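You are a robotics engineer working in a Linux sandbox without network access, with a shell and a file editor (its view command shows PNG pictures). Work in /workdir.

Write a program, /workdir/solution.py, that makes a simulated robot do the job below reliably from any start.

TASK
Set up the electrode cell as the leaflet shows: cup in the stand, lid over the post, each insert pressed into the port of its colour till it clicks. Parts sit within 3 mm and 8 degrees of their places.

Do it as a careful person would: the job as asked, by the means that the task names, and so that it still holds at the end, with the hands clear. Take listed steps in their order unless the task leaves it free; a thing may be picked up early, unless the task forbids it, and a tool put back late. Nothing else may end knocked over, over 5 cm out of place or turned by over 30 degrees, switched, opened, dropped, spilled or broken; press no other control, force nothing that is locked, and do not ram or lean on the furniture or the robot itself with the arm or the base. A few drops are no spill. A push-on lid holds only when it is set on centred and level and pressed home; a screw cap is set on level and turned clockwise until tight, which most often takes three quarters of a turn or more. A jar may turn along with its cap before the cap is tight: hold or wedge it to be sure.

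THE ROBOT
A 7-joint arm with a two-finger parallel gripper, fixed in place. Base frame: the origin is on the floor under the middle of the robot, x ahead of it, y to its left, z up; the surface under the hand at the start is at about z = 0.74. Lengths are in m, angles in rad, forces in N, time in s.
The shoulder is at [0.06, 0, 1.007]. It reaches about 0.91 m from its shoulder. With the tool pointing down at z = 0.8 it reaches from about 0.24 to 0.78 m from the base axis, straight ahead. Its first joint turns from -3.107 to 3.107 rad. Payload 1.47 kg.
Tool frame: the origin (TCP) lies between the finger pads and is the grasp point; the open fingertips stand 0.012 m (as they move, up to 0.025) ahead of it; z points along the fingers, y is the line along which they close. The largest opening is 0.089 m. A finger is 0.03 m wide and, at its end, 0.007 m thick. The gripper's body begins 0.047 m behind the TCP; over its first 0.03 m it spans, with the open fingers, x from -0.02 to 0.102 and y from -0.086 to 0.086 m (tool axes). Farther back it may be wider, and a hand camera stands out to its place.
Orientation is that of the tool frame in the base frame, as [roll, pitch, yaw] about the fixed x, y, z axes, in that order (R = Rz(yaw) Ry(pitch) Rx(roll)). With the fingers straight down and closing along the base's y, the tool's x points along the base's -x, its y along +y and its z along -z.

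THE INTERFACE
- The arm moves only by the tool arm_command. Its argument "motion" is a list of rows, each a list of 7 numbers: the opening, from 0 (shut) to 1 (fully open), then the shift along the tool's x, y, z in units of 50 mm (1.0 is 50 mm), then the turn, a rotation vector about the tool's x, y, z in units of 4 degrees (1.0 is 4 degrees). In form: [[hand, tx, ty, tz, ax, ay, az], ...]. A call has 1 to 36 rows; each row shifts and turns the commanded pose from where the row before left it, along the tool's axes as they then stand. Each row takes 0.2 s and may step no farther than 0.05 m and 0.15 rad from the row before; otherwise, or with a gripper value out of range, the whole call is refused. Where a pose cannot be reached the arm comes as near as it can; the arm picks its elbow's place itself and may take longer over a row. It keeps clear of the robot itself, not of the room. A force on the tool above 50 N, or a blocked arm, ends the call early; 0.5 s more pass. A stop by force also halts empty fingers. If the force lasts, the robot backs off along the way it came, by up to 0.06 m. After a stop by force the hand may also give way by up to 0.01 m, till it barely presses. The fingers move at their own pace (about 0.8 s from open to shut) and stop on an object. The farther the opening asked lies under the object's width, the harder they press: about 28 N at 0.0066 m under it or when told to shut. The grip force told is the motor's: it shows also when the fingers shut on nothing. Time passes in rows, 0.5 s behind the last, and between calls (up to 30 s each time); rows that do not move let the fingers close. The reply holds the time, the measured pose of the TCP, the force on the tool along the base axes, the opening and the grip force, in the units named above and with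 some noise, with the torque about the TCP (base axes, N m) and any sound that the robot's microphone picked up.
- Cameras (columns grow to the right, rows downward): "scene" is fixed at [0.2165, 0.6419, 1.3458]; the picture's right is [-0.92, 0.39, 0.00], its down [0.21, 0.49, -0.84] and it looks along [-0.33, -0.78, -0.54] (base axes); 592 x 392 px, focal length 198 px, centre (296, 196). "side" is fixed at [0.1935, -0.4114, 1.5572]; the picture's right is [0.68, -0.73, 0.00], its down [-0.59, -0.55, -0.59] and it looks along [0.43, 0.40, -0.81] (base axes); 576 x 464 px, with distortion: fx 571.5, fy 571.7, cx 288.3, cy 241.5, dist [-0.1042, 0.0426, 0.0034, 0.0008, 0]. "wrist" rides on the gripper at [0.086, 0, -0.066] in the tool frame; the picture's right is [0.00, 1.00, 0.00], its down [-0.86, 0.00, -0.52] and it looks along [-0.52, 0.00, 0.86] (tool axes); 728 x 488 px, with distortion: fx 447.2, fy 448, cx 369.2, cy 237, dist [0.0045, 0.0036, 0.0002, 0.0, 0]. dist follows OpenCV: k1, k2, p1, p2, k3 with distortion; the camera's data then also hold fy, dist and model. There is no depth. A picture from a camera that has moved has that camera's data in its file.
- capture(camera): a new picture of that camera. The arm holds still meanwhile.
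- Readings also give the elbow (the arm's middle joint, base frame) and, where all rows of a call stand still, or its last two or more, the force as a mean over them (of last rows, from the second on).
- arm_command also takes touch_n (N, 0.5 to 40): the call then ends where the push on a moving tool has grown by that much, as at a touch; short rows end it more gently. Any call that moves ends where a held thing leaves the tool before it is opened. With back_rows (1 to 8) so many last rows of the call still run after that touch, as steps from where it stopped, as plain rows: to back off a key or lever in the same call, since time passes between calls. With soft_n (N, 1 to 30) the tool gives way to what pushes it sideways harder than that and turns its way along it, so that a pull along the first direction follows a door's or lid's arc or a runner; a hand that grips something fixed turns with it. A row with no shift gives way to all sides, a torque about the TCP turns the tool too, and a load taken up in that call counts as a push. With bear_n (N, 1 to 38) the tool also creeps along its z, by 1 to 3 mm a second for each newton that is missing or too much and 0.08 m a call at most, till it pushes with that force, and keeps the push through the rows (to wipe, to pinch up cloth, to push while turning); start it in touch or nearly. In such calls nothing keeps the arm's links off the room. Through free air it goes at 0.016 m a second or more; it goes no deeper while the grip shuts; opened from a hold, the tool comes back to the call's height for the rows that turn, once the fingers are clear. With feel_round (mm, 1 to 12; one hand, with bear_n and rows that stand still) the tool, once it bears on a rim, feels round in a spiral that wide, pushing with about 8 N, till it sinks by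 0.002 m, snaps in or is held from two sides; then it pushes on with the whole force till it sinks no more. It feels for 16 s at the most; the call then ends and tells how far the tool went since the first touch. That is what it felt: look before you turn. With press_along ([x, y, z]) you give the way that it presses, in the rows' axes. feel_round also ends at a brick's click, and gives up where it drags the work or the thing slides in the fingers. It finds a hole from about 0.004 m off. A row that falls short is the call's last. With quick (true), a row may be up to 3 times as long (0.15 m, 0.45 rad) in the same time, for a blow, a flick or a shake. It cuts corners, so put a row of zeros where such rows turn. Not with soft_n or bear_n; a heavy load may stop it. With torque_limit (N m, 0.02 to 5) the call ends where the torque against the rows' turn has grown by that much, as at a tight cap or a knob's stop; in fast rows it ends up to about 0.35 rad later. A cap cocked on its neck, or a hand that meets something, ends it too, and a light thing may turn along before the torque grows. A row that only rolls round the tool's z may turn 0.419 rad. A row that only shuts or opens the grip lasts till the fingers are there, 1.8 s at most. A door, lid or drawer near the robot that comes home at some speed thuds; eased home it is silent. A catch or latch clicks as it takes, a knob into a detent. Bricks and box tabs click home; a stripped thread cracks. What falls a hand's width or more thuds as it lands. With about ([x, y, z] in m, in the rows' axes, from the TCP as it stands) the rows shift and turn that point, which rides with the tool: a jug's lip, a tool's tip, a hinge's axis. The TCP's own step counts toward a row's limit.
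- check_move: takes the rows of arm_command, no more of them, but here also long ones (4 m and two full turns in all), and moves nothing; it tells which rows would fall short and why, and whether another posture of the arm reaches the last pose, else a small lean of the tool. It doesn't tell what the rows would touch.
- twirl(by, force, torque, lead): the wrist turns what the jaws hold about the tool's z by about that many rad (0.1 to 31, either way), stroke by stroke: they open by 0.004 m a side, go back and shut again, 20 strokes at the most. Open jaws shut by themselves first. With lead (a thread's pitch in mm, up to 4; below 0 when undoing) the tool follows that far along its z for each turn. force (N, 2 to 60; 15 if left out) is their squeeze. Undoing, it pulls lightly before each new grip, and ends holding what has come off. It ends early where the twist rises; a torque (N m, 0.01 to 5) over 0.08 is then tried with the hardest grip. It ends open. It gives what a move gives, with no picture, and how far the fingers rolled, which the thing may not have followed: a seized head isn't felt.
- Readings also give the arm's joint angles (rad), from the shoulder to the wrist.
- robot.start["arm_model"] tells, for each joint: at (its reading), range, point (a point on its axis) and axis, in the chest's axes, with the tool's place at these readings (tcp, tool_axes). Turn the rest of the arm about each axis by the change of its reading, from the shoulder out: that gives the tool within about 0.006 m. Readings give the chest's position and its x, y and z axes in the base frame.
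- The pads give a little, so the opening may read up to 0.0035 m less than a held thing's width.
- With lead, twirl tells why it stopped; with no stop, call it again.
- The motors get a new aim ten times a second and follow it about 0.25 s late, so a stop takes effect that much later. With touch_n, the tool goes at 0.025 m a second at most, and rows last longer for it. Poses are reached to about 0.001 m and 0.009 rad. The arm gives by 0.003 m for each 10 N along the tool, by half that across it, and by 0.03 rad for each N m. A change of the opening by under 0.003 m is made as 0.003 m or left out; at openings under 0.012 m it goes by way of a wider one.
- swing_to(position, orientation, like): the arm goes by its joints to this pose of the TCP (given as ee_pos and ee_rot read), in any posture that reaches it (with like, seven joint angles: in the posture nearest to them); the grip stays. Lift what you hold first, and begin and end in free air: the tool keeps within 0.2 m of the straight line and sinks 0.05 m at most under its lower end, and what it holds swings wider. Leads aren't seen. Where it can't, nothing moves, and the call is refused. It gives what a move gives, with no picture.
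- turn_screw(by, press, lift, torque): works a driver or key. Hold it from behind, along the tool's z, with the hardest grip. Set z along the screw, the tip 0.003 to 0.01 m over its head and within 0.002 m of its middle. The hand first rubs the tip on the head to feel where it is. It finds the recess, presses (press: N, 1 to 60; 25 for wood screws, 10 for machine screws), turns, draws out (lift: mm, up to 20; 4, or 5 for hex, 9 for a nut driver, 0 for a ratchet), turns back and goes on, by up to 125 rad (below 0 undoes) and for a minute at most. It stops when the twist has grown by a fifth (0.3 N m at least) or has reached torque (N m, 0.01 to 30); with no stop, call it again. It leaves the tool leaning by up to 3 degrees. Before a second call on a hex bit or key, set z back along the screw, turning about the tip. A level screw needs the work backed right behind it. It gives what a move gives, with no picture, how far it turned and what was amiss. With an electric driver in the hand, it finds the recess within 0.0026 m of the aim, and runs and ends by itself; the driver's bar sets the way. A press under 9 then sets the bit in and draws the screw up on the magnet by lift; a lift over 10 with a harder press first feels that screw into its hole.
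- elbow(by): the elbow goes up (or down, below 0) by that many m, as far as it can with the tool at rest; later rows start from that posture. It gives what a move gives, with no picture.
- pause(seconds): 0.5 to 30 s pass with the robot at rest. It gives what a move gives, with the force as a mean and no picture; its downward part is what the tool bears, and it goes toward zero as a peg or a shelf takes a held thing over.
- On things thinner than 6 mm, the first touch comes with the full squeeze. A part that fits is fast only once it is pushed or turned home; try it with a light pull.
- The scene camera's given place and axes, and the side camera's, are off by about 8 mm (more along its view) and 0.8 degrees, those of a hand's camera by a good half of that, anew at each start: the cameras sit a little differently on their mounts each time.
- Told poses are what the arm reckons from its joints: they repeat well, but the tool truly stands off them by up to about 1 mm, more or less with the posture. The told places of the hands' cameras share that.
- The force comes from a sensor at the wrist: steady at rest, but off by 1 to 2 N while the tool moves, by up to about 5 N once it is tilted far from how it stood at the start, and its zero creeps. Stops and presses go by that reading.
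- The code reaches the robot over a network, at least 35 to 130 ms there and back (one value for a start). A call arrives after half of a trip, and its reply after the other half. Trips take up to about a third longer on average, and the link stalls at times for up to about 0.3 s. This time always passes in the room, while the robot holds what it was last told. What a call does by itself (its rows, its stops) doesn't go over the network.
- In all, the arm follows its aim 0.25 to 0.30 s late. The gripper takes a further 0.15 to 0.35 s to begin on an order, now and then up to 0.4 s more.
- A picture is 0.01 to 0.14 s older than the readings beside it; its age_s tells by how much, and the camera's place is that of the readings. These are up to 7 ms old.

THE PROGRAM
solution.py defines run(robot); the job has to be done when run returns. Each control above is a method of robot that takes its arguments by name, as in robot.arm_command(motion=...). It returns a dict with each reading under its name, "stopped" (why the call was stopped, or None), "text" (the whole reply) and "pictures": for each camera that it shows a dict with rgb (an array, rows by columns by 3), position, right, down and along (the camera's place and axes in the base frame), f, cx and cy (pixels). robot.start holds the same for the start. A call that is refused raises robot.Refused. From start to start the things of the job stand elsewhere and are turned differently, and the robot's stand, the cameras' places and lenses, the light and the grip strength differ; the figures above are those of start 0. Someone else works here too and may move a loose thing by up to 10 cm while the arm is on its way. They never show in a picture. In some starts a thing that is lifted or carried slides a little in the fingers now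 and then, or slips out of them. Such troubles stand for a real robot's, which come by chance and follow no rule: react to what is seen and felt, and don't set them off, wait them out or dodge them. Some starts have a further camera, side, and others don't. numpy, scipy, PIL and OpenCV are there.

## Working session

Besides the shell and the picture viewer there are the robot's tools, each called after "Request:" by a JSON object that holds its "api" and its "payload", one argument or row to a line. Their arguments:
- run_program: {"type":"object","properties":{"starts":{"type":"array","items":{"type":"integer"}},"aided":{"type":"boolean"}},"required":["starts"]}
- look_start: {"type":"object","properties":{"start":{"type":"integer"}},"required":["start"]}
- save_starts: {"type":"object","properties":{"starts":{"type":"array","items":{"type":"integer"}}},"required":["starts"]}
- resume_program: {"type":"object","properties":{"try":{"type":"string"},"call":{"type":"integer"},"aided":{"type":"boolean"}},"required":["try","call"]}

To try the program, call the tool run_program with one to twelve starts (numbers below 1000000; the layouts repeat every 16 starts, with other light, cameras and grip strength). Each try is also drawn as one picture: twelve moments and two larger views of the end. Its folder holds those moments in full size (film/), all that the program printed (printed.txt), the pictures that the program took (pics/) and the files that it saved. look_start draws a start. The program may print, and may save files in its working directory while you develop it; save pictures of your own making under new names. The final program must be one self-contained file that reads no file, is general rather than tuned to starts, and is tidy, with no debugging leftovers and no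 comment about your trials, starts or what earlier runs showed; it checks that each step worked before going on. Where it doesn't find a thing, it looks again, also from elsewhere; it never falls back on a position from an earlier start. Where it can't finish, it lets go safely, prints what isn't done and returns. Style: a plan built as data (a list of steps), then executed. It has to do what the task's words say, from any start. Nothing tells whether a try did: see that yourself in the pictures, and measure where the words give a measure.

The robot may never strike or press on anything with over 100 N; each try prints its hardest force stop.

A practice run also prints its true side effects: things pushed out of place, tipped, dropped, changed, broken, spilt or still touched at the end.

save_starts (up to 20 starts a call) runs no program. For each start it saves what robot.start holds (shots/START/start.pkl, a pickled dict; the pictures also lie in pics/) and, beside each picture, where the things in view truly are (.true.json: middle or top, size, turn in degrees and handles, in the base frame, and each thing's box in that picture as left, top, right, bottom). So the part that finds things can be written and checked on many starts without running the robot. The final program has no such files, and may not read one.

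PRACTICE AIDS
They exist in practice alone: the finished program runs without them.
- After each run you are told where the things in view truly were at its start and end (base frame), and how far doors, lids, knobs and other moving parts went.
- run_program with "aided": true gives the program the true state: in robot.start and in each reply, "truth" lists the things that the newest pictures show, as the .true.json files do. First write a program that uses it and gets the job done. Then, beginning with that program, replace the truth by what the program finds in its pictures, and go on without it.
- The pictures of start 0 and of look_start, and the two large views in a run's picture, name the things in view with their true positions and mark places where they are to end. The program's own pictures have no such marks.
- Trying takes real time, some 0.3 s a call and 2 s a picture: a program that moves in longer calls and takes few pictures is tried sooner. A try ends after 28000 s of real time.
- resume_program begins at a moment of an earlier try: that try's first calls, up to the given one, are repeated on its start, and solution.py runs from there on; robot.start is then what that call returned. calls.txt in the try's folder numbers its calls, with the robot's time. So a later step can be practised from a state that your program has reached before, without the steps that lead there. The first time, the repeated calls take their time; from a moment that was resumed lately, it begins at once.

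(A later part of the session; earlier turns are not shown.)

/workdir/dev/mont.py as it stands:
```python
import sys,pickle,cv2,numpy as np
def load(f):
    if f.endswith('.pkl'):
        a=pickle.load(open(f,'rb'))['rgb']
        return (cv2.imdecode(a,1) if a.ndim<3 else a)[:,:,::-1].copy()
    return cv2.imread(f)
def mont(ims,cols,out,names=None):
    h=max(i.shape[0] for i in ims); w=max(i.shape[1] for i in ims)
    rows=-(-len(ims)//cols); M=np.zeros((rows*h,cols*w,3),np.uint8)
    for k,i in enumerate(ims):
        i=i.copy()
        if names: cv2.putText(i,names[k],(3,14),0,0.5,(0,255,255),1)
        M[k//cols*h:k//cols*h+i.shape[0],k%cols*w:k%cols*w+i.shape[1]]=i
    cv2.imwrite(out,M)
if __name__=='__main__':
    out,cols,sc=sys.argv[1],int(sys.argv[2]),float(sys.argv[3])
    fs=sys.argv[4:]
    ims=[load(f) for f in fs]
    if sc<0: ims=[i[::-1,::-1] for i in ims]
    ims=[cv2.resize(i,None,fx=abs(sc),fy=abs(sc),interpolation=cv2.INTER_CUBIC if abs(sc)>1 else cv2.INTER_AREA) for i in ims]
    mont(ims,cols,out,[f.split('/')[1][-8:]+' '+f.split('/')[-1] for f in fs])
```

```bash
cd /workdir; cat src/4_job.py src/9_dev.py dev/lib.py dev/build.sh; grep -v '^  \.' runs/006_start0/printed.txt | cut -c1-220 | head -120
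```

```text
# ---------------------------------------------------------------- the job

class Job:
    def __init__(self, robot):
        self.arm = Arm(robot)
        self.where = {}

    def travel(self, target, height=0.97):
        arm = self.arm
        here = arm.aim
        if here[2, 3] < height - 0.01: arm.go(shifted(here, (height - here[2, 3]) * UP))
        if target[2, 3] < height - 0.01: arm.go(shifted(target, (height - target[2, 3]) * UP))
        arm.go(target)

    def spot(self, view):
        for name, finder in [("lid", find_lid), ("cup", find_cup), ("stand", find_stand)] + [(c, lambda v, c=c: find_standing(v, c)) for c in COLOURS]:
            s = finder(view)
            if s and s.support > 0.6:
                self.where[name] = s.frame
                note("seen", name, s)

    def survey(self):
        arm = self.arm
        for y in ([-0.2, 0.07, 0.33] if arm.tool[1, 3] < 0 else [0.33, 0.07, -0.2]):
            p = np.array([0.62, y, BENCH_Z])
            arm.go(arm.viewpoint(p, arm.bearing(p), 0.35, 0.38))
            self.spot(arm.look())

    def calibrate(self):
        arm = self.arm
        p = self.where["lid"][:3, 3]
        views, lids = [], []
        for yaw, lean, range_ in [(0, 0.45, 0.34), (1.3, 0, 0.24), (2.5, -0.15, 0.26), (0, 0.1, 0.22), (-1.3, 0.3, 0.24), (-2.5, 0, 0.24)]:
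            arm.go(arm.viewpoint(p, arm.bearing(p) + yaw, lean, range_))
            view = arm.look()
            s = find_lid(view)
            note("cal", "lid", s)
            if s:
                views.append(view); lids.append(s.frame)
        calibrate(arm.mount, views, lids)
        note("mount", "", Sighting(arm.mount.offset, 0, 0))
        s = fit(views, lid_outline, find_lid(views[-1]).frame, FREE, (3, 2), arm.mount)
        note("mount", "", Sighting(arm.mount.offset, 0, 0))
        note("lid", "", s)
        self.where["lid"] = s.frame


def calibrate(mount, views, lids):
    marks = np.array([port(c)[:3, 3] for c in INSERTS] + [POST_OFFSET * Y])
    pixels = [view.project(carry(lid, marks)) for view, lid in zip(views, lids)]
    offset = mount.offset

    def misfit(v):
        seat = offset @ nudged(np.eye(4), v[6:])
        return np.concatenate([(view.project(carry(nudged(lids[-1], v[:6]), marks), view.told @ seat) - seen).ravel()
                               for view, seen in zip(views, pixels)])
    value = np.zeros(12)
    for noise in (20, 5, 1):
        value = robust_solve(misfit, value, np.concatenate([FREE, [0.008] * 3 + [0.015] * 3]), noise)
    mount.offset = offset @ nudged(np.eye(4), value[6:])


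def run(robot):
    job = Job(robot); arm = job.arm
    job.survey(); job.calibrate()
    for name, finder in [("stand", find_stand)]:
        p = job.where[name][:3, 3]
        arm.go(arm.viewpoint(p, arm.bearing(p), 0.2, 0.3)); s = finder(arm.look()); note(name, "", s); job.where[name] = s.frame
    stand = job.where["stand"]
    sy = heading(stand) + np.pi / 2

    def approach(name, finder, grasp):
        for hover in (0.1, 0.05, 0.05):
            g = grasp(job.where[name]); 
            (job.travel if hover > 0.06 else arm.go)(shifted(g, -hover * g[:3, 2]))
            s = finder(arm.look()); note(name, "hover", s)
            if s is None:
                p = job.where[name][:3, 3]; job.travel(arm.viewpoint(p, arm.bearing(p), 0.4, 0.34)); s = finder(arm.look()); note(name, "again", s)
            moved = distance(s.frame, job.where[name]); job.where[name] = s.frame
            if moved > 0.01: return approach(name, finder, grasp)
            if hover < 0.06: break
        return grasp(job.where[name])

    g = approach("cup", find_cup, lambda f: f @ pose(rotation=hand_axes(arm.bearing(f[:3, 3]) + 1.5 - heading(f))))
    arm.grip(0.07); arm.feel_to(g, 5); arm.grip(0.045); arm.go(shifted(arm.aim, 0.1 * UP))
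    v = arm.look(); s = fit([v], cup_outline, arm.tool @ inverse(g) @ job.where["cup"], [.02, .02, .02, .3, .3, 1e-4]); hold = inverse(arm.tool) @ s.frame; note("hold", "cup", s._replace(frame=hold))
    t = pose(stand[:3, 3] + CUP_HEIGHT * UP, hand_axes(sy) @ hold[:3, :3]); t = level(t) @ inverse(hold)
    job.travel(shifted(t, 0.03 * UP), 0.95); arm.look()
    arm.feel_to(shifted(t, -0.01 * UP), 4, 0.002); note("cup gap", arm.tool[2, 3] - t[2, 3]); arm.grip(0.068); arm.go(shifted(arm.aim, 0.08 * UP))
    v = arm.look(); note("cup", "in", find_cup(v, 0.83)); note("stand", "", fit([v], stand_outline, stand, UPRIGHT))

    g = approach("lid", find_lid, lambda f: min((f @ pose((fingertip(0.058) - 0.010) * UP, hand_axes(a)) for a in (np.pi / 2, -np.pi / 2)), key=lambda t: abs(abs(arm.posture(t)[1]) - 2)))
    arm.grip(0.068); arm.feel_to(g, 5); arm.grip(0.048); arm.go(shifted(arm.aim, 0.12 * UP))
    v = arm.look(); s = fit([v], lid_outline, arm.tool @ inverse(g) @ job.where["lid"], FREE); hold = inverse(arm.tool) @ s.frame; note("hold", "lid", s._replace(frame=hold))
    t = shifted(stand, 0.082 * UP) @ inverse(hold)
    job.travel(shifted(t, 0.035 * UP), 0.92); arm.look()
    arm.feel_to(shifted(t, -0.01 * UP), 4, 0.002); note("lid gap", arm.tool[2, 3] - t[2, 3])
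    for k in range(6):
        arm.move(shifted(arm.aim, -0.001 * UP)); note("lid gap", arm.tool[2, 3] - t[2, 3], arm.force)
        if arm.force[2] > 15: break
    arm.move(shifted(arm.aim, 0.003 * UP))
    arm.grip(0.07); arm.go(shifted(arm.aim, 0.06 * UP))
    s = find_lid(arm.look(), 0.842); note("lid", "on", s); lid = s.frame

    e = unit(job.where["yellow"][:3, 3] - job.where["blue"][:3, 3]); job.where["green"] = shifted(job.where["blue"], -e * RACK_PITCH)
    job.where["black"] = shifted(job.where["yellow"], e * RACK_PITCH)
    ry = np.arctan2(e[1], e[0])
    for colour, part in INSERTS.items():
        up = part.head - 0.012 + fingertip(0.013)
        arm.grip(0.03)
        g = approach(colour, lambda v: fit_standing(v, colour, job.where[colour], (10, 6, 3, 2)), lambda f: pose(f[:3, 3] + up * UP, hand_axes(ry)))
        arm.grip(0.022); arm.feel_to(g, 5); arm.grip(0.005); arm.go(shifted(arm.aim, (part.stem + 0.04) * UP), 0.01); arm.look()
        t = pose((lid @ port(colour))[:3, 3] + up * UP, hand_axes(sy + np.pi / 2))
        job.travel(shifted(t, (part.stem + 0.005) * UP), 0.92 + up + part.stem); arm.look()
        arm.feel_to(shifted(t, -0.01 * UP), 3, 0.003); note("gap", arm.tool[2, 3] - t[2, 3])
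        for k in range(14):
            stop = arm.move(shifted(arm.aim, -0.001 * UP)); note("gap", arm.tool[2, 3] - t[2, 3], arm.force, arm.sounds)
            if arm.force[2] > 35 or stop: break
        arm.move(shifted(arm.aim, 0.0003 * arm.force[2] * UP)); arm.sounds = ""
        arm.look(); arm.grip(0.018); arm.go(shifted(arm.aim, 0.06 * UP))
    arm.grip(0.088); arm.look()


# ---- dev only
import pickle as _pickle, traceback as _tb
_LOG = []
_N = [0]
def _fmt(a):
    if isinstance(a, Sighting):
        f = a.frame
        return f"[{f[0,3]*1000:.1f} {f[1,3]*1000:.1f} {f[2,3]*1000:.1f}] h{np.degrees(heading(f)):.1f} z[{f[0,2]:.3f} {f[1,2]:.3f}] s{a.support:.2f}/{a.count}"
    if isinstance(a, np.ndarray) and a.shape == (4, 4): return _fmt(Sighting(a, 0, 0))[:-8]
    if isinstance(a, np.ndarray): return str(np.round(a, 4))
    if isinstance(a, float): return f"{a:.4f}"
    return str(a)
def note(*a): print(f"#{_N[0]}", *[_fmt(x) for x in a])
_KNOWN = ('stopped', 'text', 't', 'ee_pos', 'ee_rot', 'force', 'torque', 'grip_width', 'finger_force', 'joint angles', 'elbow', "joints allow a turn about the tool's z of", 'chest position', 'chest axes', 'truth', 'pictures', 'stops so far', 'mean force', 'taken')
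class _Spy:
    def __init__(s, robot): s._r = robot; s.start = robot.start; s.Refused = robot.Refused
    def __getattr__(s, name):
        f = getattr(s._r, name)
        def call(**kw):
            r = f(**kw); _N[0] += 1
            _LOG.append((name, kw, {k: v for k, v in r.items() if k != 'pictures'}))
            if name != 'capture' and 'ee_pos' in r:
                extra = {k: str(v)[:90] for k, v in r.items() if k not in _KNOWN}
                print(f"  .{_N[0]} t{r['t']} {name[:5]} {len(kw.get('motion', []))} {[f'{k}={v}' for k, v in kw.items() if k != 'motion'] or ''} p{r['ee_pos']} F{r.get('mean force', r['force'])} w{r['grip_width']} g{r['finger_force']} j7 {r['joint angles'][6]} {extra or ''}")
            return r
        return call
_look = Arm.look
def _look2(self):
    r = self.robot.capture(camera="wrist")
    d = dict(r["pictures"]["wrist"]); d.update(ee_pos=self.reading['ee_pos'], ee_rot=self.reading['ee_rot'], grip_width=self.opening, mount=self.mount.offset, truth=r.get('truth'))
    d['rgb'] = cv2.imencode('.png', d['rgb'])[1]
    _pickle.dump(d, open(f"v{_N[0]:03d}.pkl", "wb"))
    return View(r["pictures"]["wrist"], self.mount, self.tool, self.opening)
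Arm.look = _look2
_run = run
def run(robot):
    try: _run(_Spy(robot))
    finally: _pickle.dump(_LOG, open("log.pkl", "wb"))
    print("\n".join(["."] * 1 + ["_" * 2900]))
import sys,pickle,json,time,glob,os
sys.path.insert(0,'/workdir/dev')
from mont import mont
for _f in sorted(glob.glob('/workdir/src/[1-8]_*.py')): exec(compile(open(_f).read(),_f,'exec'))
def tool_of(r): return pose(r['ee_pos'],Rotation.from_euler('xyz',r['ee_rot']).as_matrix())
def start_view(s,mount=None):
    d=pickle.load(open(f'/workdir/shots/{s}/start.pkl','rb'))
    T={}
    for c in ['scene','side','wrist']:
        f=f'/workdir/shots/{s}/pics/000_{c}.true.json'
        if os.path.exists(f):
            for t in json.load(open(f))['things']: T[t['name']]=t
    return View(d['pictures']['wrist'],mount or Mount(),tool_of(d),d['grip_width']),T
def note(*a): pass
def pkl_view(f,mount=None):
    d=pickle.load(open(f,'rb'))
    if d['rgb'].ndim<3: d['rgb']=cv2.imdecode(d['rgb'],1)
    if mount is None: mount=Mount(); mount.offset=d['mount']
    return View(d,mount,tool_of(d),d['grip_width'] or 0.0888)
def draw(view,items,S=1,crop=None,mask=True):
    im=np.clip(view.image[:,:,::-1],0,255).astype(np.uint8)
    if mask:
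        cs,_=cv2.findContours(view.clear,cv2.RETR_LIST,cv2.CHAIN_APPROX_NONE)
    lo=np.zeros(2,int); pts=[]
    for outline,frame in items:
        p,q,n,ok=find_edges(view,outline,frame,2); uv=view.project(carry(frame,p))
        pts.append((uv,ok&(np.abs(((uv-q)*n).sum(1))<0.9)))
    if crop is True:
        a=np.vstack([u for u,_ in pts]); lo=np.maximum(a.min(0).astype(int)-25,0); hi=a.max(0).astype(int)+25; im=im[lo[1]:hi[1],lo[0]:hi[0]]
    elif crop is not None:
        lo=np.array(crop[:2]); im=im[crop[1]:crop[3],crop[0]:crop[2]]
    im=cv2.resize(im,None,fx=S,fy=S,interpolation=cv2.INTER_CUBIC)
    if mask: cv2.polylines(im,[((c-lo+.5)*S).astype(np.int32) for c in cs],True,(255,255,0),1)
    for uv,ok in pts:
        for p,o in zip((uv-lo+.5)*S-.5,ok): cv2.circle(im,tuple(np.round(p).astype(int)),1,(0,255,0) if o else (255,0,255),-1)
    return im
cd /workdir; cat src/[1-9]_*.py > solution.py; python3 -m py_compile solution.py
#2 seen cup [571.5 263.1 811.6] h-0.0 z[-0.002 0.011] s1.00/144
#4 seen lid [582.0 125.9 759.1] h-105.8 z[-0.002 0.008] s0.99/346
#4 seen cup [570.6 263.4 807.9] h0.0 z[0.005 0.014] s1.00/144
#4 seen stand [557.6 -28.1 752.4] h175.4 z[-0.000 0.000] s0.96/192
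#6 seen lid [581.3 128.7 755.6] h-105.8 z[0.011 0.009] s0.94/329
#6 seen stand [557.0 -22.7 748.3] h175.1 z[0.000 0.000] s0.75/171
#6 seen yellow [583.5 -304.4 814.8] h0.0 z[0.000 0.000] s0.86/74
#6 seen red [588.4 -269.5 814.8] h-0.0 z[0.000 0.000] s0.81/74
#6 seen blue [593.3 -234.5 815.0] h-0.0 z[0.000 0.000] s0.81/72
#6 seen green [599.6 -199.5 814.9] h0.0 z[0.000 0.000] s0.74/72
#8 cal lid [583.0 126.0 757.6] h-105.8 z[0.008 0.017] s1.00/346
#10 cal lid [589.4 124.9 760.4] h-105.4 z[-0.012 0.003] s0.99/346
#12 cal lid [594.3 132.5 761.3] h-105.3 z[-0.009 -0.013] s0.98/346
#14 cal lid [580.9 126.8 759.3] h-105.4 z[0.002 0.015] s1.00/346
#16 cal lid [579.8 133.5 758.6] h-105.7 z[0.014 0.001] s1.00/346
#18 cal lid [586.9 138.8 759.9] h-105.4 z[0.011 -0.013] s1.00/346
#18 mount  [-1.5 -1.2 -8.0] h-0.3 z[-0.010 -0.006] s0.00/0
#18 mount  [-1.7 -0.8 -8.3] h-1.5 z[-0.008 -0.007] s0.00/0
#18 lid  [585.6 131.7 766.1] h-104.3 z[0.005 -0.002] s0.99/2076
#20 stand  [487.1 39.0 759.5] h178.6 z[-0.000 -0.000] s0.89/247
#24 cup hover [573.2 268.6 817.5] h-0.0 z[0.009 -0.000] s1.00/144
#28 cup hover [573.6 268.8 817.4] h-0.0 z[0.009 -0.001] s1.00/144
#30 cup hover [573.9 268.7 817.5] h-0.0 z[0.008 -0.000] s1.00/144
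#35 hold cup [0.7 0.8 1.3] h-66.5 z[0.006 -0.003] s1.00/97
#40 cup gap 0.0183
#43 cup in [488.8 40.7 831.5] h-0.0 z[-0.003 0.001] s0.88/144
#43 stand  [489.5 41.0 759.0] h178.6 z[-0.000 0.000] s0.82/222
#47 lid hover [586.1 131.6 766.1] h-104.4 z[0.006 0.003] s1.00/346
#49 lid hover [586.5 131.8 766.5] h-104.4 z[0.004 0.004] s1.00/346
#54 hold lid [0.1 0.8 11.4] h89.4 z[0.007 -0.013] s0.88/304
#59 lid gap 0.0098
#60 lid gap 0.0093 [1.7 1.9 1. ]
#61 lid gap 0.0089 [1.8 1.2 3.9]
#62 lid gap 0.0086 [0.6 0.9 7.1]
#63 lid gap 0.0078 [1.7 0.9 5.3]
#64 lid gap 0.0076 [0.6 0.7 7.3]
#65 lid gap 0.0063 [1.9 0.3 6.2]
#69 lid on [488.6 40.3 846.9] h179.9 z[0.090 0.106] s1.00/346
#74 black hover [584.2 -339.1 814.5] h0.0 z[0.000 0.000] s1.00/74
#76 black hover [583.6 -339.0 814.0] h0.0 z[0.000 0.000] s1.00/74
#86 gap -0.0033
#87 gap -0.0034 [-0.2  0.2  2.3] 
#88 gap -0.0037 [-0.8  0.   4.7] 
#89 gap -0.0037 [-1.4  0.1  7.1] 
#90 gap -0.0038 [-1.2  0.   9.5] 
#91 gap -0.0035 [-1.9 -0.6 11.8] 
#92 gap -0.0036 [-3.  -0.8 14.6] 
#93 gap -0.0039 [-3.6  0.4 16.9] 
#94 gap -0.0047 [-5.   0.5 18.1] 
#95 gap -0.0047 [-5.6  0.2 20.3] 
#96 gap -0.0052 [-6.2 -0.5 21.7] 
#97 gap -0.0051 [-7.  -0.4 22.9] 
#98 gap -0.0051 [-8.  -0.7 25.4] 
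#99 gap -0.0051 [-7.6 -1.4 27.3] 
#100 gap -0.0051 [-8.6 -1.6 29.8] 
#109 yellow hover [585.9 -303.7 814.4] h-0.0 z[0.000 0.000] s1.00/74
#111 yellow hover [585.8 -303.7 814.1] h-0.0 z[-0.000 0.000] s0.97/76
#121 gap -0.0043
#122 gap -0.0043 [-0.6 -0.2  1.9] 
#123 gap -0.0044 [-1.8 -0.3  4.7] 
#124 gap -0.0044 [-1.2  0.2  6.4] 
#125 gap -0.0045 [-2.6 -0.6  9.1] 
#126 gap -0.0045 [-3.3  0.3 11.5] 
#127 gap -0.0048 [-4.2 -0.6 13.5] 
#128 gap -0.0049 [-4.7  0.3 13.9] 
#129 gap -0.0058 [-6.4  0.6 17.1] 
#130 gap -0.0059 [-6.5  0.  19.6] 
#131 gap -0.0059 [-8.   0.2 22.3] 
#132 gap -0.0059 [-9.7  0.2 25.2] 
#133 gap -0.0059 [-10.8   1.1  27.6] 
#134 gap -0.0057 [-12.6   1.1  30.8] 
#135 gap -0.0057 [-14.5   0.9  33.8] 
#143 red hover [592.0 -268.3 814.8] h-0.0 z[-0.000 0.000] s0.99/74
#145 red hover [592.2 -268.9 815.1] h-0.0 z[-0.000 0.000] s0.99/76
#155 gap -0.0007
#156 gap -0.0008 [-0.4 -0.2  2.4] 
#157 gap -0.0008 [-1.4  0.1  5.1] 
#158 gap -0.0009 [-1.6 -0.5  7.3] 
#159 gap -0.0010 [-2.2 -0.6  9.4] 
#160 gap -0.0011 [-2.4 -1.2 11.2] 
#161 gap -0.0011 [-2.  -0.4 11.3] 
#162 gap -0.0022 [-2.8 -2.1 13.7] 
#163 gap -0.0022 [-2.8 -2.1 13.8] 
#164 gap -0.0023 [-3.5 -2.5 16. ] 
#165 gap -0.0031 [-3.9 -1.9 16.9] 
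#166 gap -0.0040 [-3.7 -2.3 18.4] 
#167 gap -0.0048 [-3.9 -2.8 18.2] 
#168 gap -0.0054 [-4.  -2.3 18.6] 
#169 gap -0.0059 [-3.9 -2.3 18.9] 
#177 blue hover [597.6 -232.7 815.0] h-0.0 z[-0.000 0.000] s0.97/74
#179 blue hover [597.4 -232.9 814.9] h0.0 z[-0.000 0.000] s1.00/76
#189 gap -0.0046
#190 gap -0.0046 [-0.8  0.3  1.8] 
#191 gap -0.0047 [-1.8  0.2  4.4] 
#192 gap -0.0050 [-2.1  0.1  6.6] 
#193 gap -0.0050 [-2.  -0.2  8.3] 
#194 gap -0.0051 [-2.1 -0.2 10.2] 
#195 gap -0.0051 [-1.8 -0.1 11.5] 
#196 gap -0.0054 [-1.8 -0.5 13.4] 
#197 gap -0.0054 [-1.9 -0.4 13.3] 
#198 gap -0.0056 [-1.5 -0.3 15.2] 
#199 gap -0.0060 [-1.6 -0.5 16.8] 
#200 gap -0.0079 [-5.4 -0.1 17.3] 
#201 gap -0.0084 [-5.3  0.5 18.3] 
#202 gap -0.0087 [-5.3  0.7 18.5] 
#203 gap -0.0108 [-4.4  0.5 16.9] 
#210 green hover [602.5 -197.3 815.1] h-0.0 z[-0.000 0.000] s0.97/74
#212 green hover [602.8 -197.0 814.9] h-0.0 z[-0.000 0.000] s0.97/75
#222 gap -0.0024
#223 gap -0.0024 [-0.5  0.   1.9] 
#224 gap -0.0027 [-0.9 -0.3  3.9] 
#225 gap -0.0027 [-0.6 -0.4  5.7] 
#226 gap -0.0028 [-1.1 -0.5  7.7] 
#227 gap -0.0027 [-1.2 -0.6  9.5] 
#228 gap -0.0027 [-1.1 -0.2 11.4] 
#229 gap -0.0028 [-1.1 -0.2 13.4] 
#230 gap -0.0030 [-0.8  0.2 14.8] 
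#231 gap -0.0030 [-0.1 -0.2 14.6] 
#232 gap -0.0035 [-1.1  0.3 16.6] 
#233 gap -0.0039 [-0.9  0.4 18.4] 
```

```bash
cd /workdir; grep -v '^  \.' runs/006_start0/printed.txt | cut -c1-220 | sed -n '120,140p'; grep '^  \.' runs/006_start0/printed.txt | sed -n '10,75p' | cut -c1-260; ls runs/006_start0 | head -80 | tr '\n' ' '
```

```text
#233 gap -0.0039 [-0.9  0.4 18.4] 
#234 gap -0.0042 [-0.5  0.1 18.4] 
#235 gap -0.0060 [-0.6  0.3 17.7] 
#236 gap -0.0063 [-0.4 -0.1 19.3] 
.
____________________________________________________________________________________________________________________________________________________________________________________________________________________________
  .19 t38.4 arm_c 20  p[0.563, -0.0238, 0.9584] F[-0.2, 0.2, -0.5] w0.0888 g0.0 j7 -0.045 
  .21 t39.6 arm_c 2  p[0.5627, -0.0236, 0.9706] F[-0.1, 0.0, -0.3] w0.0888 g0.0 j7 -0.077 
  .22 t44.0 arm_c 19  p[0.5704, 0.2644, 0.9705] F[0.1, 0.0, -0.2] w0.0888 g0.0 j7 -1.115 
  .23 t45.2 arm_c 3  p[0.5703, 0.2643, 0.9082] F[-0.2, -0.7, -0.2] w0.0888 g0.1 j7 -1.079 
  .25 t46.8 arm_c 3  p[0.5699, 0.2642, 0.9708] F[-0.1, 0.0, -0.2] w0.0888 g0.0 j7 -1.114 
  .26 t47.7 arm_c 2  p[0.5731, 0.2683, 0.9702] F[-0.3, -0.1, -0.1] w0.0888 g0.1 j7 -1.114 
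  .27 t48.9 arm_c 3  p[0.5735, 0.2678, 0.9176] F[-0.2, -0.6, -0.4] w0.0888 g0.0 j7 -1.089 
  .29 t50.5 arm_c 3  p[0.5731, 0.2683, 0.8679] F[0.0, 0.2, -0.3] w0.0888 g0.0 j7 -1.049 
  .31 t52.2 arm_c 2  p[0.5731, 0.2683, 0.8681] F[-0.04, 0.21, -0.28] w0.07 g0.0 j7 -1.049 
  .32 t55.6 arm_c 14 ['touch_n=5'] p[0.573, 0.2679, 0.8182] F[0.0, -0.2, -0.2] w0.07 g0.0 j7 -1.021 
  .33 t57.2 arm_c 2  p[0.5729, 0.2679, 0.8183] F[-0.09, -0.14, -0.02] w0.0543 g24.3 j7 -1.019 
  .34 t58.6 arm_c 4  p[0.573, 0.2681, 0.9183] F[0.0, 0.2, -1.0] w0.0543 g24.7 j7 -1.089 
  .36 t59.7 arm_c 2  p[0.5726, 0.2685, 0.9514] F[0.0, -0.3, -0.9] w0.0543 g25.3 j7 -1.107 
  .37 t66.1 arm_c 29  p[0.4875, 0.039, 0.9512] F[0.0, -0.3, -1.0] w0.0543 g24.5 j7 1.543 
  .38 t67.5 arm_c 4  p[0.4869, 0.0399, 0.8621] F[-0.2, -0.2, -1.2] w0.0543 g24.7 j7 1.721 
  .40 t70.2 arm_c 22 ['touch_n=4'] p[0.4878, 0.0394, 0.8491] F[0.1, 1.4, 0.1] w0.0543 g24.9 j7 1.761 {'stopped in row 10': 'the force on the tool changed by as much as was asked; the commanded pose now lies on the '}
  .41 t71.5 arm_c 2  p[0.4878, 0.0391, 0.8489] F[-0.27, -0.07, -0.38] w0.068 g0.1 j7 1.763 
  .42 t72.8 arm_c 3  p[0.487, 0.0395, 0.9286] F[-0.2, 0.1, -0.3] w0.068 g0.0 j7 1.562 
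  .44 t74.2 arm_c 3  p[0.4877, 0.0399, 0.97] F[-0.4, 0.1, -0.5] w0.068 g0.0 j7 1.517 
  .45 t82.1 arm_c 36  p[0.5865, 0.1313, 0.9695] F[-0.4, -0.1, -0.4] w0.068 g0.0 j7 -2.314 
  .46 t83.5 arm_c 4  p[0.586, 0.1312, 0.8761] F[0.0, -0.1, -0.3] w0.068 g0.1 j7 -2.238 
  .48 t84.8 arm_c 3  p[0.5862, 0.131, 0.8259] F[-0.1, -0.4, -0.1] w0.0675 g0.1 j7 -2.192 
  .50 t85.9 arm_c 2  p[0.5864, 0.1311, 0.8264] F[-0.07, -0.36, -0.22] w0.068 g0.0 j7 -2.192 
  .51 t89.3 arm_c 14 ['touch_n=5'] p[0.5862, 0.1304, 0.777] F[-0.2, 0.2, -0.4] w0.0675 g0.0 j7 -2.136 
  .52 t90.9 arm_c 2  p[0.5862, 0.1303, 0.7773] F[-0.15, 0.16, -0.07] w0.058 g25.4 j7 -2.136 
  .53 t92.3 arm_c 4  p[0.5863, 0.1312, 0.897] F[0.0, 0.2, -1.1] w0.058 g25.6 j7 -2.251 
  .55 t93.5 arm_c 2  p[0.586, 0.1315, 0.9196] F[-0.2, -0.3, -1.3] w0.058 g25.6 j7 -2.279 
  .56 t96.5 arm_c 12  p[0.4856, 0.0385, 0.9197] F[0.1, -0.2, -1.2] w0.058 g25.7 j7 -1.599 
  .57 t97.5 arm_c 2  p[0.4856, 0.0386, 0.8871] F[0.1, -0.2, -1.3] w0.058 g25.7 j7 -1.517 
  .59 t101.2 arm_c 24 ['touch_n=4'] p[0.4861, 0.0393, 0.8627] F[3.2, 0.6, -0.4] w0.058 g25.5 j7 -1.393 {'stopped in row 15': 'the force on the tool changed by as much as was asked; the commanded pose now lies on the '}
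  .60 t102.2 arm_c 2  p[0.4861, 0.0392, 0.8622] F[1.7, 1.9, 1.0] w0.058 g25.5 j7 -1.386 
  .61 t103.2 arm_c 2  p[0.4863, 0.0391, 0.8618] F[1.8, 1.2, 3.9] w0.058 g25.7 j7 -1.388 
  .62 t104.2 arm_c 2  p[0.4867, 0.0391, 0.8615] F[0.6, 0.9, 7.1] w0.058 g25.5 j7 -1.388 
  .63 t105.2 arm_c 2  p[0.487, 0.0391, 0.8607] F[1.7, 0.9, 5.3] w0.058 g25.7 j7 -1.379 
  .64 t106.2 arm_c 2  p[0.4872, 0.0389, 0.8605] F[0.6, 0.7, 7.3] w0.058 g26.0 j7 -1.372 
  .65 t107.2 arm_c 2  p[0.4874, 0.0389, 0.8592] F[1.9, 0.3, 6.2] w0.058 g25.6 j7 -1.368 
  .66 t108.2 arm_c 2  p[0.487, 0.0389, 0.8593] F[4.5, 0.7, -1.0] w0.058 g25.8 j7 -1.375 
  .67 t110.2 arm_c 2  p[0.487, 0.0388, 0.8592] F[0.01, -0.11, -0.11] w0.07 g0.1 j7 -1.375 
  .68 t111.6 arm_c 3  p[0.4853, 0.0388, 0.9191] F[0.3, -0.6, -0.4] w0.07 g0.1 j7 -1.616 
  .70 t113.3 arm_c 2  p[0.4862, 0.0385, 0.9189] F[0.13, -0.32, -0.46] w0.03 g0.0 j7 -1.613 
  .71 t114.5 arm_c 3  p[0.4858, 0.039, 0.9694] F[0.1, -0.1, -0.4] w0.03 g0.1 j7 -1.679 
  .72 t120.5 arm_c 27  p[0.5744, -0.3414, 0.9677] F[-0.6, 0.1, -0.6] w0.03 g0.1 j7 1.351 
  .73 t121.5 arm_c 2  p[0.5742, -0.3416, 0.9423] F[0.1, -0.5, -0.4] w0.03 g0.0 j7 1.363 
  .75 t122.9 arm_c 3  p[0.5804, -0.3404, 0.8916] F[-0.1, -0.4, -0.7] w0.03 g0.1 j7 1.381 
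  .77 t124.4 arm_c 2  p[0.5803, -0.3405, 0.8916] F[-0.1, -0.43, -0.64] w0.0221 g0.0 j7 1.381 
  .78 t127.8 arm_c 14 ['touch_n=5'] p[0.5801, -0.3406, 0.8414] F[0.0, -0.1, -0.6] w0.0221 g0.1 j7 1.412 
  .79 t129.2 arm_c 2  p[0.5801, -0.3406, 0.8415] F[0.26, -0.02, -0.39] w0.0129 g21.1 j7 1.412 
  .80 t131.2 arm_c 7  p[0.58, -0.3405, 0.8976] F[-0.3, -0.4, -0.5] w0.0129 g21.0 j7 1.381 
  .82 t132.5 arm_c 3  p[0.5797, -0.3404, 0.9631] F[-0.4, -0.4, -0.4] w0.0129 g21.8 j7 1.36 
  .83 t135.9 arm_c 14  p[0.489, 0.0556, 0.9638] F[0.3, -0.1, -0.5] w0.0129 g21.9 j7 -0.038 
  .84 t137.2 arm_c 3  p[0.4889, 0.0549, 0.8942] F[0.1, -0.2, -0.5] w0.0129 g21.7 j7 0.084 
  .86 t139.9 arm_c 12 ['touch_n=3'] p[0.4889, 0.055, 0.8708] F[0.5, 0.4, 0.3] w0.0129 g21.4 j7 0.229 {'stopped in row 10': 'the force on the tool changed by as much as was asked; the commanded pose now lies on the '}
  .87 t140.9 arm_c 2  p[0.4892, 0.0549, 0.8707] F[-0.2, 0.2, 2.3] w0.0129 g21.6 j7 0.234 
  .88 t141.9 arm_c 2  p[0.4901, 0.0552, 0.8704] F[-0.8, 0.0, 4.7] w0.0129 g21.8 j7 0.241 
  .89 t142.9 arm_c 2  p[0.4903, 0.0552, 0.8704] F[-1.4, 0.1, 7.1] w0.0129 g21.9 j7 0.237 
  .90 t143.9 arm_c 2  p[0.4906, 0.0554, 0.8703] F[-1.2, 0.0, 9.5] w0.0129 g21.5 j7 0.239 
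  .91 t144.9 arm_c 2  p[0.4909, 0.0557, 0.8706] F[-1.9, -0.6, 11.8] w0.0129 g21.2 j7 0.244 
  .92 t146.0 arm_c 2  p[0.4913, 0.0559, 0.8705] F[-3.0, -0.8, 14.6] w0.0129 g21.9 j7 0.251 
  .93 t147.0 arm_c 2  p[0.4915, 0.0556, 0.8702] F[-3.6, 0.4, 16.9] w0.0129 g21.3 j7 0.253 
  .94 t148.0 arm_c 2  p[0.4915, 0.0559, 0.8694] F[-5.0, 0.5, 18.1] w0.0129 g21.6 j7 0.262 {'heard': 'snap'}
  .95 t149.0 arm_c 2  p[0.4917, 0.0561, 0.8694] F[-5.6, 0.2, 20.3] w0.0129 g22.0 j7 0.264 
  .96 t150.0 arm_c 2  p[0.4919, 0.0561, 0.8689] F[-6.2, -0.5, 21.7] w0.0129 g21.9 j7 0.271 
  .97 t151.0 arm_c 2  p[0.492, 0.0563, 0.869] F[-7.0, -0.4, 22.9] w0.0129 g21.6 j7 0.276 
  .98 t152.0 arm_c 2  p[0.4921, 0.0563, 0.869] F[-8.0, -0.7, 25.4] w0.0129 g20.9 j7 0.281 
  .99 t153.0 arm_c 2  p[0.4921, 0.0563, 0.869] F[-7.6, -1.4, 27.3] w0.0129 g21.4 j7 0.281 
  .100 t154.0 arm_c 2  p[0.4922, 0.0563, 0.869] F[-8.6, -1.6, 29.8] w0.0129 g21.6 j7 0.286 
calls.txt film film.png log.pkl pics printed.txt solution.py v002.pkl v004.pkl v006.pkl v008.pkl v010.pkl v012.pkl v014.pkl v016.pkl v018.pkl v020.pkl v024.pkl v028.pkl v030.pkl v035.pkl v039.pkl v043.pkl v047.pkl v049.pkl v054.pkl v058.pkl v069.pkl v074.pkl v076.pkl v081.pkl v085.pkl v102.pkl v109.pkl v111.pkl v116.pkl v120.pkl v137.pkl v143.pkl v145.pkl v150.pkl v154.pkl v171.pkl v177.pkl v179.pkl v184.pkl v188.pkl v205.pkl v210.pkl v212.pkl v217.pkl v221.pkl v238.pkl v242.pkl 
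```

```bash
cd /workdir; python3 - <<'E'
import pickle
L=pickle.load(open('runs/006_start0/log.pkl','rb'))
for i,(n,kw,r) in enumerate(L,1):
    if 'heard' in r: print(i,r['heard'],r.get('mean force',r['force']),r['ee_pos'])
print(L[93][2]['text'])
print(L[39][2]['text'])
for i in list(range(154,172))+list(range(188,206)):
    n,kw,r=L[i]
    if n!='capture': print(i+1,r['ee_pos'],r['ee_rot'],r['force'],r['torque'],r['grip_width'],r['finger_force'])
E
cat > dev/show.py <<'E'
import sys; sys.path.insert(0,'/workdir/dev')
from lib import *
# show.py out cols scale crop(l,t,r,b|-) run n1 n2 ...
out,cols,S,crop,run=sys.argv[1:6]; ims=[]
for n in sys.argv[6:]:
    d=pickle.load(open(f'{run}/v{int(n):03d}.pkl','rb')); im=cv2.imdecode(d['rgb'],1)[:,:,::-1].copy()
    if crop!='-':
        l,t,r,b=map(int,crop.split(',')); im=im[t:b,l:r]
    im=cv2.resize(im,None,fx=float(S),fy=float(S),interpolation=cv2.INTER_CUBIC if float(S)>=1 else cv2.INTER_AREA)
    cv2.putText(im,n,(4,16),0,0.55,(0,0,255),2); ims.append(im)
cols=int(cols)
while len(ims)%cols: ims.append(np.zeros_like(ims[0]))
cv2.imwrite(out,np.vstack([np.hstack(ims[i:i+cols]) for i in range(0,len(ims),cols)]))
E
python3 dev/show.py /tmp/a.png 3 0.75 - runs/006_start0 20 39 43 54 58 69
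```

```text
94 snap [-5.0, 0.5, 18.1] [0.4915, 0.0559, 0.8694]
129 snap [-6.4, 0.6, 17.1] [0.4754, 0.0457, 0.8848]
162 snap [-2.8, -2.1, 13.7] [0.5051, 0.0447, 0.8998]
200 snap [-5.4, -0.1, 17.3] [0.4822, 0.0281, 0.912]
t: 148.0
ee_pos: [0.4915, 0.0559, 0.8694]
ee_rot: [3.141, 0.003, -0.035]
force: [-5.0, 0.5, 18.1]
torque: [0.02, 0.15, -0.02]
grip_width: 0.0129
finger_force: 21.6
joint angles: [1.97, -0.098, -1.834, 2.311, -0.129, 0.812, 0.262]
elbow: [0.1232, -0.0192, 1.2971]
joints allow a turn about the tool's z of: [2.793, -4.014]
chest position: [-0.0005, 0.0001, 1.0069]
chest axes: [[1.0, 0.0, 0.0004], [0.0, 1.0, 0.0], [-0.0004, 0.0, 1.0]]
heard: snap
t: 70.2
ee_pos: [0.4878, 0.0394, 0.8491]
ee_rot: [-3.138, -0.002, -1.592]
force: [0.1, 1.4, 0.1]
torque: [0.12, -0.08, 0.0]
grip_width: 0.0543
finger_force: 24.9
joint angles: [2.25, -0.08, -2.154, 2.36, -0.103, 0.735, 1.761]
elbow: [0.1268, -0.013, 1.2969]
joints allow a turn about the tool's z of: [1.222, -5.411]
chest position: [-0.0001, 0.0001, 1.0069]
chest axes: [[1.0, 0.0, 0.0], [0.0, 1.0, 0.0], [0.0, 0.0, 1.0]]
stopped in row 10: the force on the tool changed by as much as was asked; the commanded pose now lies on the row's line, as far along as the tool got
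155 [0.5025, 0.0456, 0.9013] [3.14, 0.004, -0.021] [-0.3, -0.1, 0.5] [0.0, -0.04, 0.0] 0.0132 17.4
156 [0.5028, 0.0455, 0.9012] [3.142, 0.004, -0.021] [-0.4, -0.2, 2.4] [0.01, 0.0, 0.0] 0.0132 17.3
157 [0.5034, 0.0455, 0.9012] [3.142, 0.004, -0.021] [-1.4, 0.1, 5.1] [-0.05, 0.0, -0.01] 0.0129 17.1
158 [0.5035, 0.0455, 0.9011] [3.14, 0.004, -0.021] [-1.6, -0.5, 7.3] [-0.08, 0.03, -0.01] 0.0129 16.9
159 [0.5041, 0.0454, 0.901] [3.14, 0.003, -0.023] [-2.2, -0.6, 9.4] [-0.1, 0.03, 0.0] 0.0129 17.1
160 [0.5049, 0.0454, 0.9009] [3.14, 0.002, -0.023] [-2.4, -1.2, 11.2] [-0.04, 0.02, 0.0] 0.0129 17.1
161 [0.5049, 0.0451, 0.9009] [3.141, 0.002, -0.021] [-2.0, -0.4, 11.3] [0.01, 0.01, -0.01] 0.0129 17.3
162 [0.5051, 0.0447, 0.8998] [3.14, 0.0, -0.024] [-2.8, -2.1, 13.7] [-0.07, 0.04, -0.02] 0.0129 17.3
163 [0.5052, 0.0446, 0.8998] [3.14, -0.002, -0.024] [-2.8, -2.1, 13.8] [-0.07, 0.04, -0.02] 0.0129 17.2
164 [0.5055, 0.0445, 0.8997] [3.14, 0.0, -0.024] [-3.5, -2.5, 16.0] [-0.07, 0.09, -0.02] 0.0129 16.6
165 [0.506, 0.0442, 0.8989] [-3.141, -0.002, -0.024] [-3.9, -1.9, 16.9] [-0.08, 0.07, -0.02] 0.0129 17.0
166 [0.5063, 0.0443, 0.898] [3.14, -0.004, -0.024] [-3.7, -2.3, 18.4] [-0.12, 0.02, 0.0] 0.0129 16.7
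167 [0.5065, 0.0443, 0.8972] [3.14, -0.004, -0.023] [-3.9, -2.8, 18.2] [-0.11, 0.0, -0.01] 0.0129 16.8
168 [0.5067, 0.0443, 0.8966] [3.14, -0.004, -0.023] [-4.0, -2.3, 18.6] [-0.12, 0.0, -0.01] 0.0129 17.3
169 [0.5069, 0.0442, 0.8961] [3.14, -0.004, -0.023] [-3.9, -2.3, 18.9] [-0.07, 0.01, -0.01] 0.0129 17.2
170 [0.5052, 0.0448, 0.896] [3.14, -0.004, -0.023] [0.2, -1.8, 6.0] [-0.1, -0.1, 0.01] 0.0129 16.7
172 [0.5051, 0.0447, 0.896] [3.14, -0.004, -0.023] [-0.2, -0.1, -0.6] [-0.01, -0.03, 0.0] 0.0179 0.1
189 [0.4797, 0.0279, 0.9153] [-3.138, -0.002, -0.021] [-0.5, 0.1, 0.0] [-0.03, -0.05, -0.01] 0.0129 17.4
190 [0.4799, 0.0279, 0.9153] [-3.138, -0.002, -0.021] [-0.8, 0.3, 1.8] [-0.05, -0.02, 0.0] 0.0129 16.8
191 [0.48, 0.028, 0.9152] [-3.14, -0.002, -0.021] [-1.8, 0.2, 4.4] [-0.05, 0.02, 0.0] 0.0129 17.1
192 [0.4806, 0.028, 0.9149] [-3.14, -0.002, -0.019] [-2.1, 0.1, 6.6] [-0.06, 0.04, 0.0] 0.0129 17.3
193 [0.4807, 0.0282, 0.9149] [-3.14, -0.004, -0.021] [-2.0, -0.2, 8.3] [-0.08, 0.02, -0.01] 0.0129 16.4
194 [0.4811, 0.0283, 0.9148] [-3.142, -0.005, -0.021] [-2.1, -0.2, 10.2] [-0.1, 0.04, 0.0] 0.0129 17.1
195 [0.4818, 0.0279, 0.9148] [-3.14, -0.007, -0.019] [-1.8, -0.1, 11.5] [0.01, 0.04, -0.01] 0.0129 17.4
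196 [0.4824, 0.0281, 0.9145] [3.141, -0.009, -0.021] [-1.8, -0.5, 13.4] [-0.08, 0.05, -0.01] 0.0129 16.6
197 [0.4824, 0.0282, 0.9145] [3.141, -0.009, -0.019] [-1.9, -0.4, 13.3] [-0.08, 0.02, -0.01] 0.0129 16.7
198 [0.4825, 0.0281, 0.9143] [-3.141, -0.013, -0.019] [-1.5, -0.3, 15.2] [-0.05, 0.01, -0.01] 0.0129 16.8
199 [0.4831, 0.028, 0.9139] [-3.141, -0.013, -0.019] [-1.6, -0.5, 16.8] [-0.02, 0.0, -0.01] 0.0129 16.3
200 [0.4822, 0.0281, 0.912] [-3.14, -0.008, -0.021] [-5.4, -0.1, 17.3] [-0.01, 0.11, 0.01] 0.0129 16.8
201 [0.4822, 0.0279, 0.9115] [-3.14, -0.008, -0.019] [-5.3, 0.5, 18.3] [0.01, 0.09, 0.01] 0.0129 16.9
202 [0.4821, 0.0277, 0.9112] [-3.14, -0.008, -0.019] [-5.3, 0.7, 18.5] [0.01, 0.11, 0.01] 0.0129 17.1
203 [0.4823, 0.0278, 0.9091] [-3.14, -0.008, -0.019] [-4.4, 0.5, 16.9] [0.0, 0.05, 0.01] 0.0129 16.9
204 [0.4811, 0.0282, 0.9088] [-3.138, -0.007, -0.019] [-0.5, 0.9, 5.4] [0.0, -0.11, 0.0] 0.0129 17.0
206 [0.4811, 0.0283, 0.909] [-3.138, -0.008, -0.019] [-0.1, 0.2, -0.5] [-0.05, -0.02, -0.01] 0.0179 0.0
```

View /tmp/a.png

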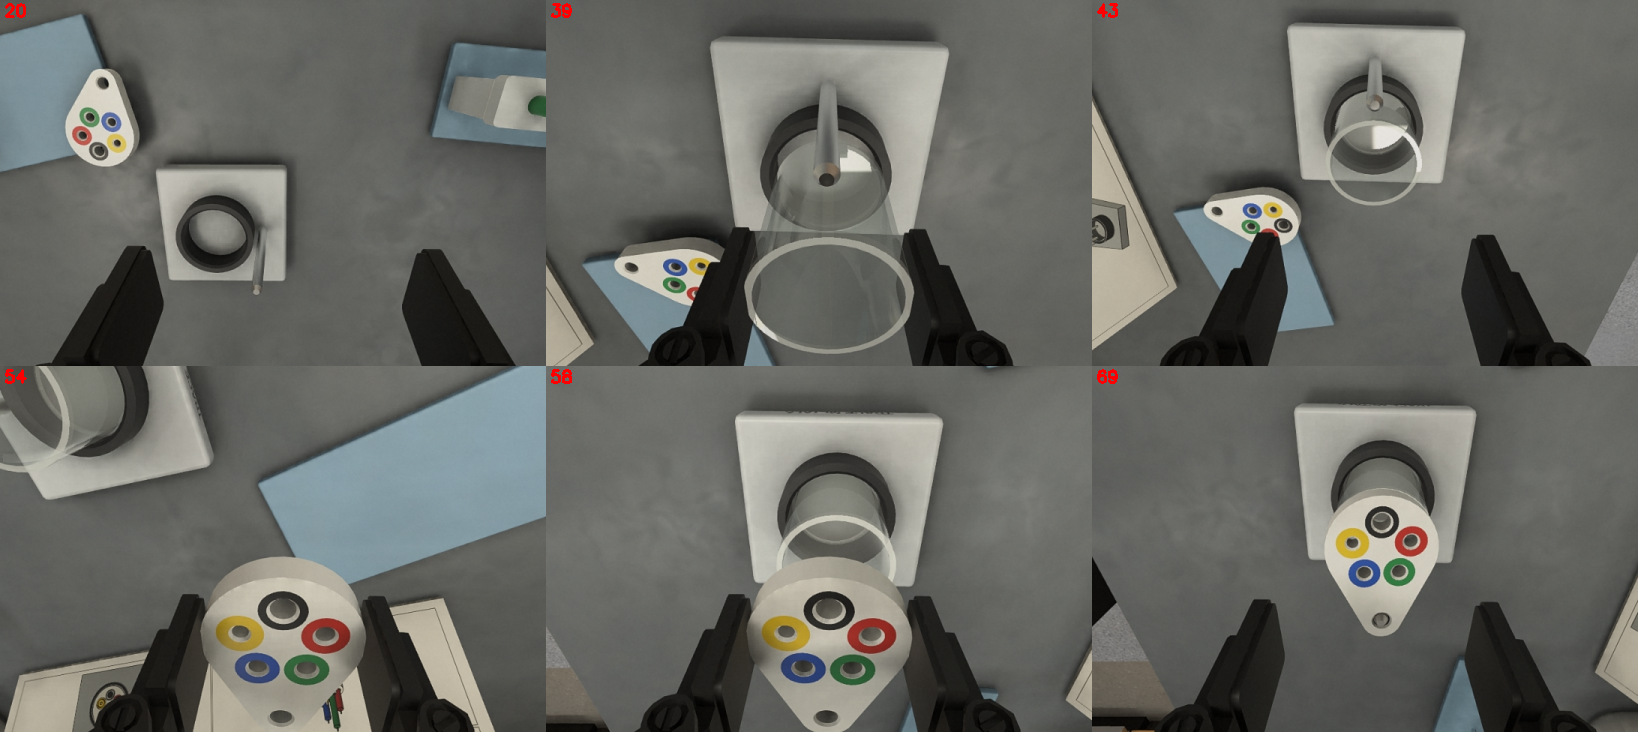

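```bash
cd /workdir; python3 dev/show.py /tmp/a.png 5 1.25 240,60,500,488 runs/006_start0 81 116 150 184 217 85 120 154 188 221
```

```text
(no output)
```

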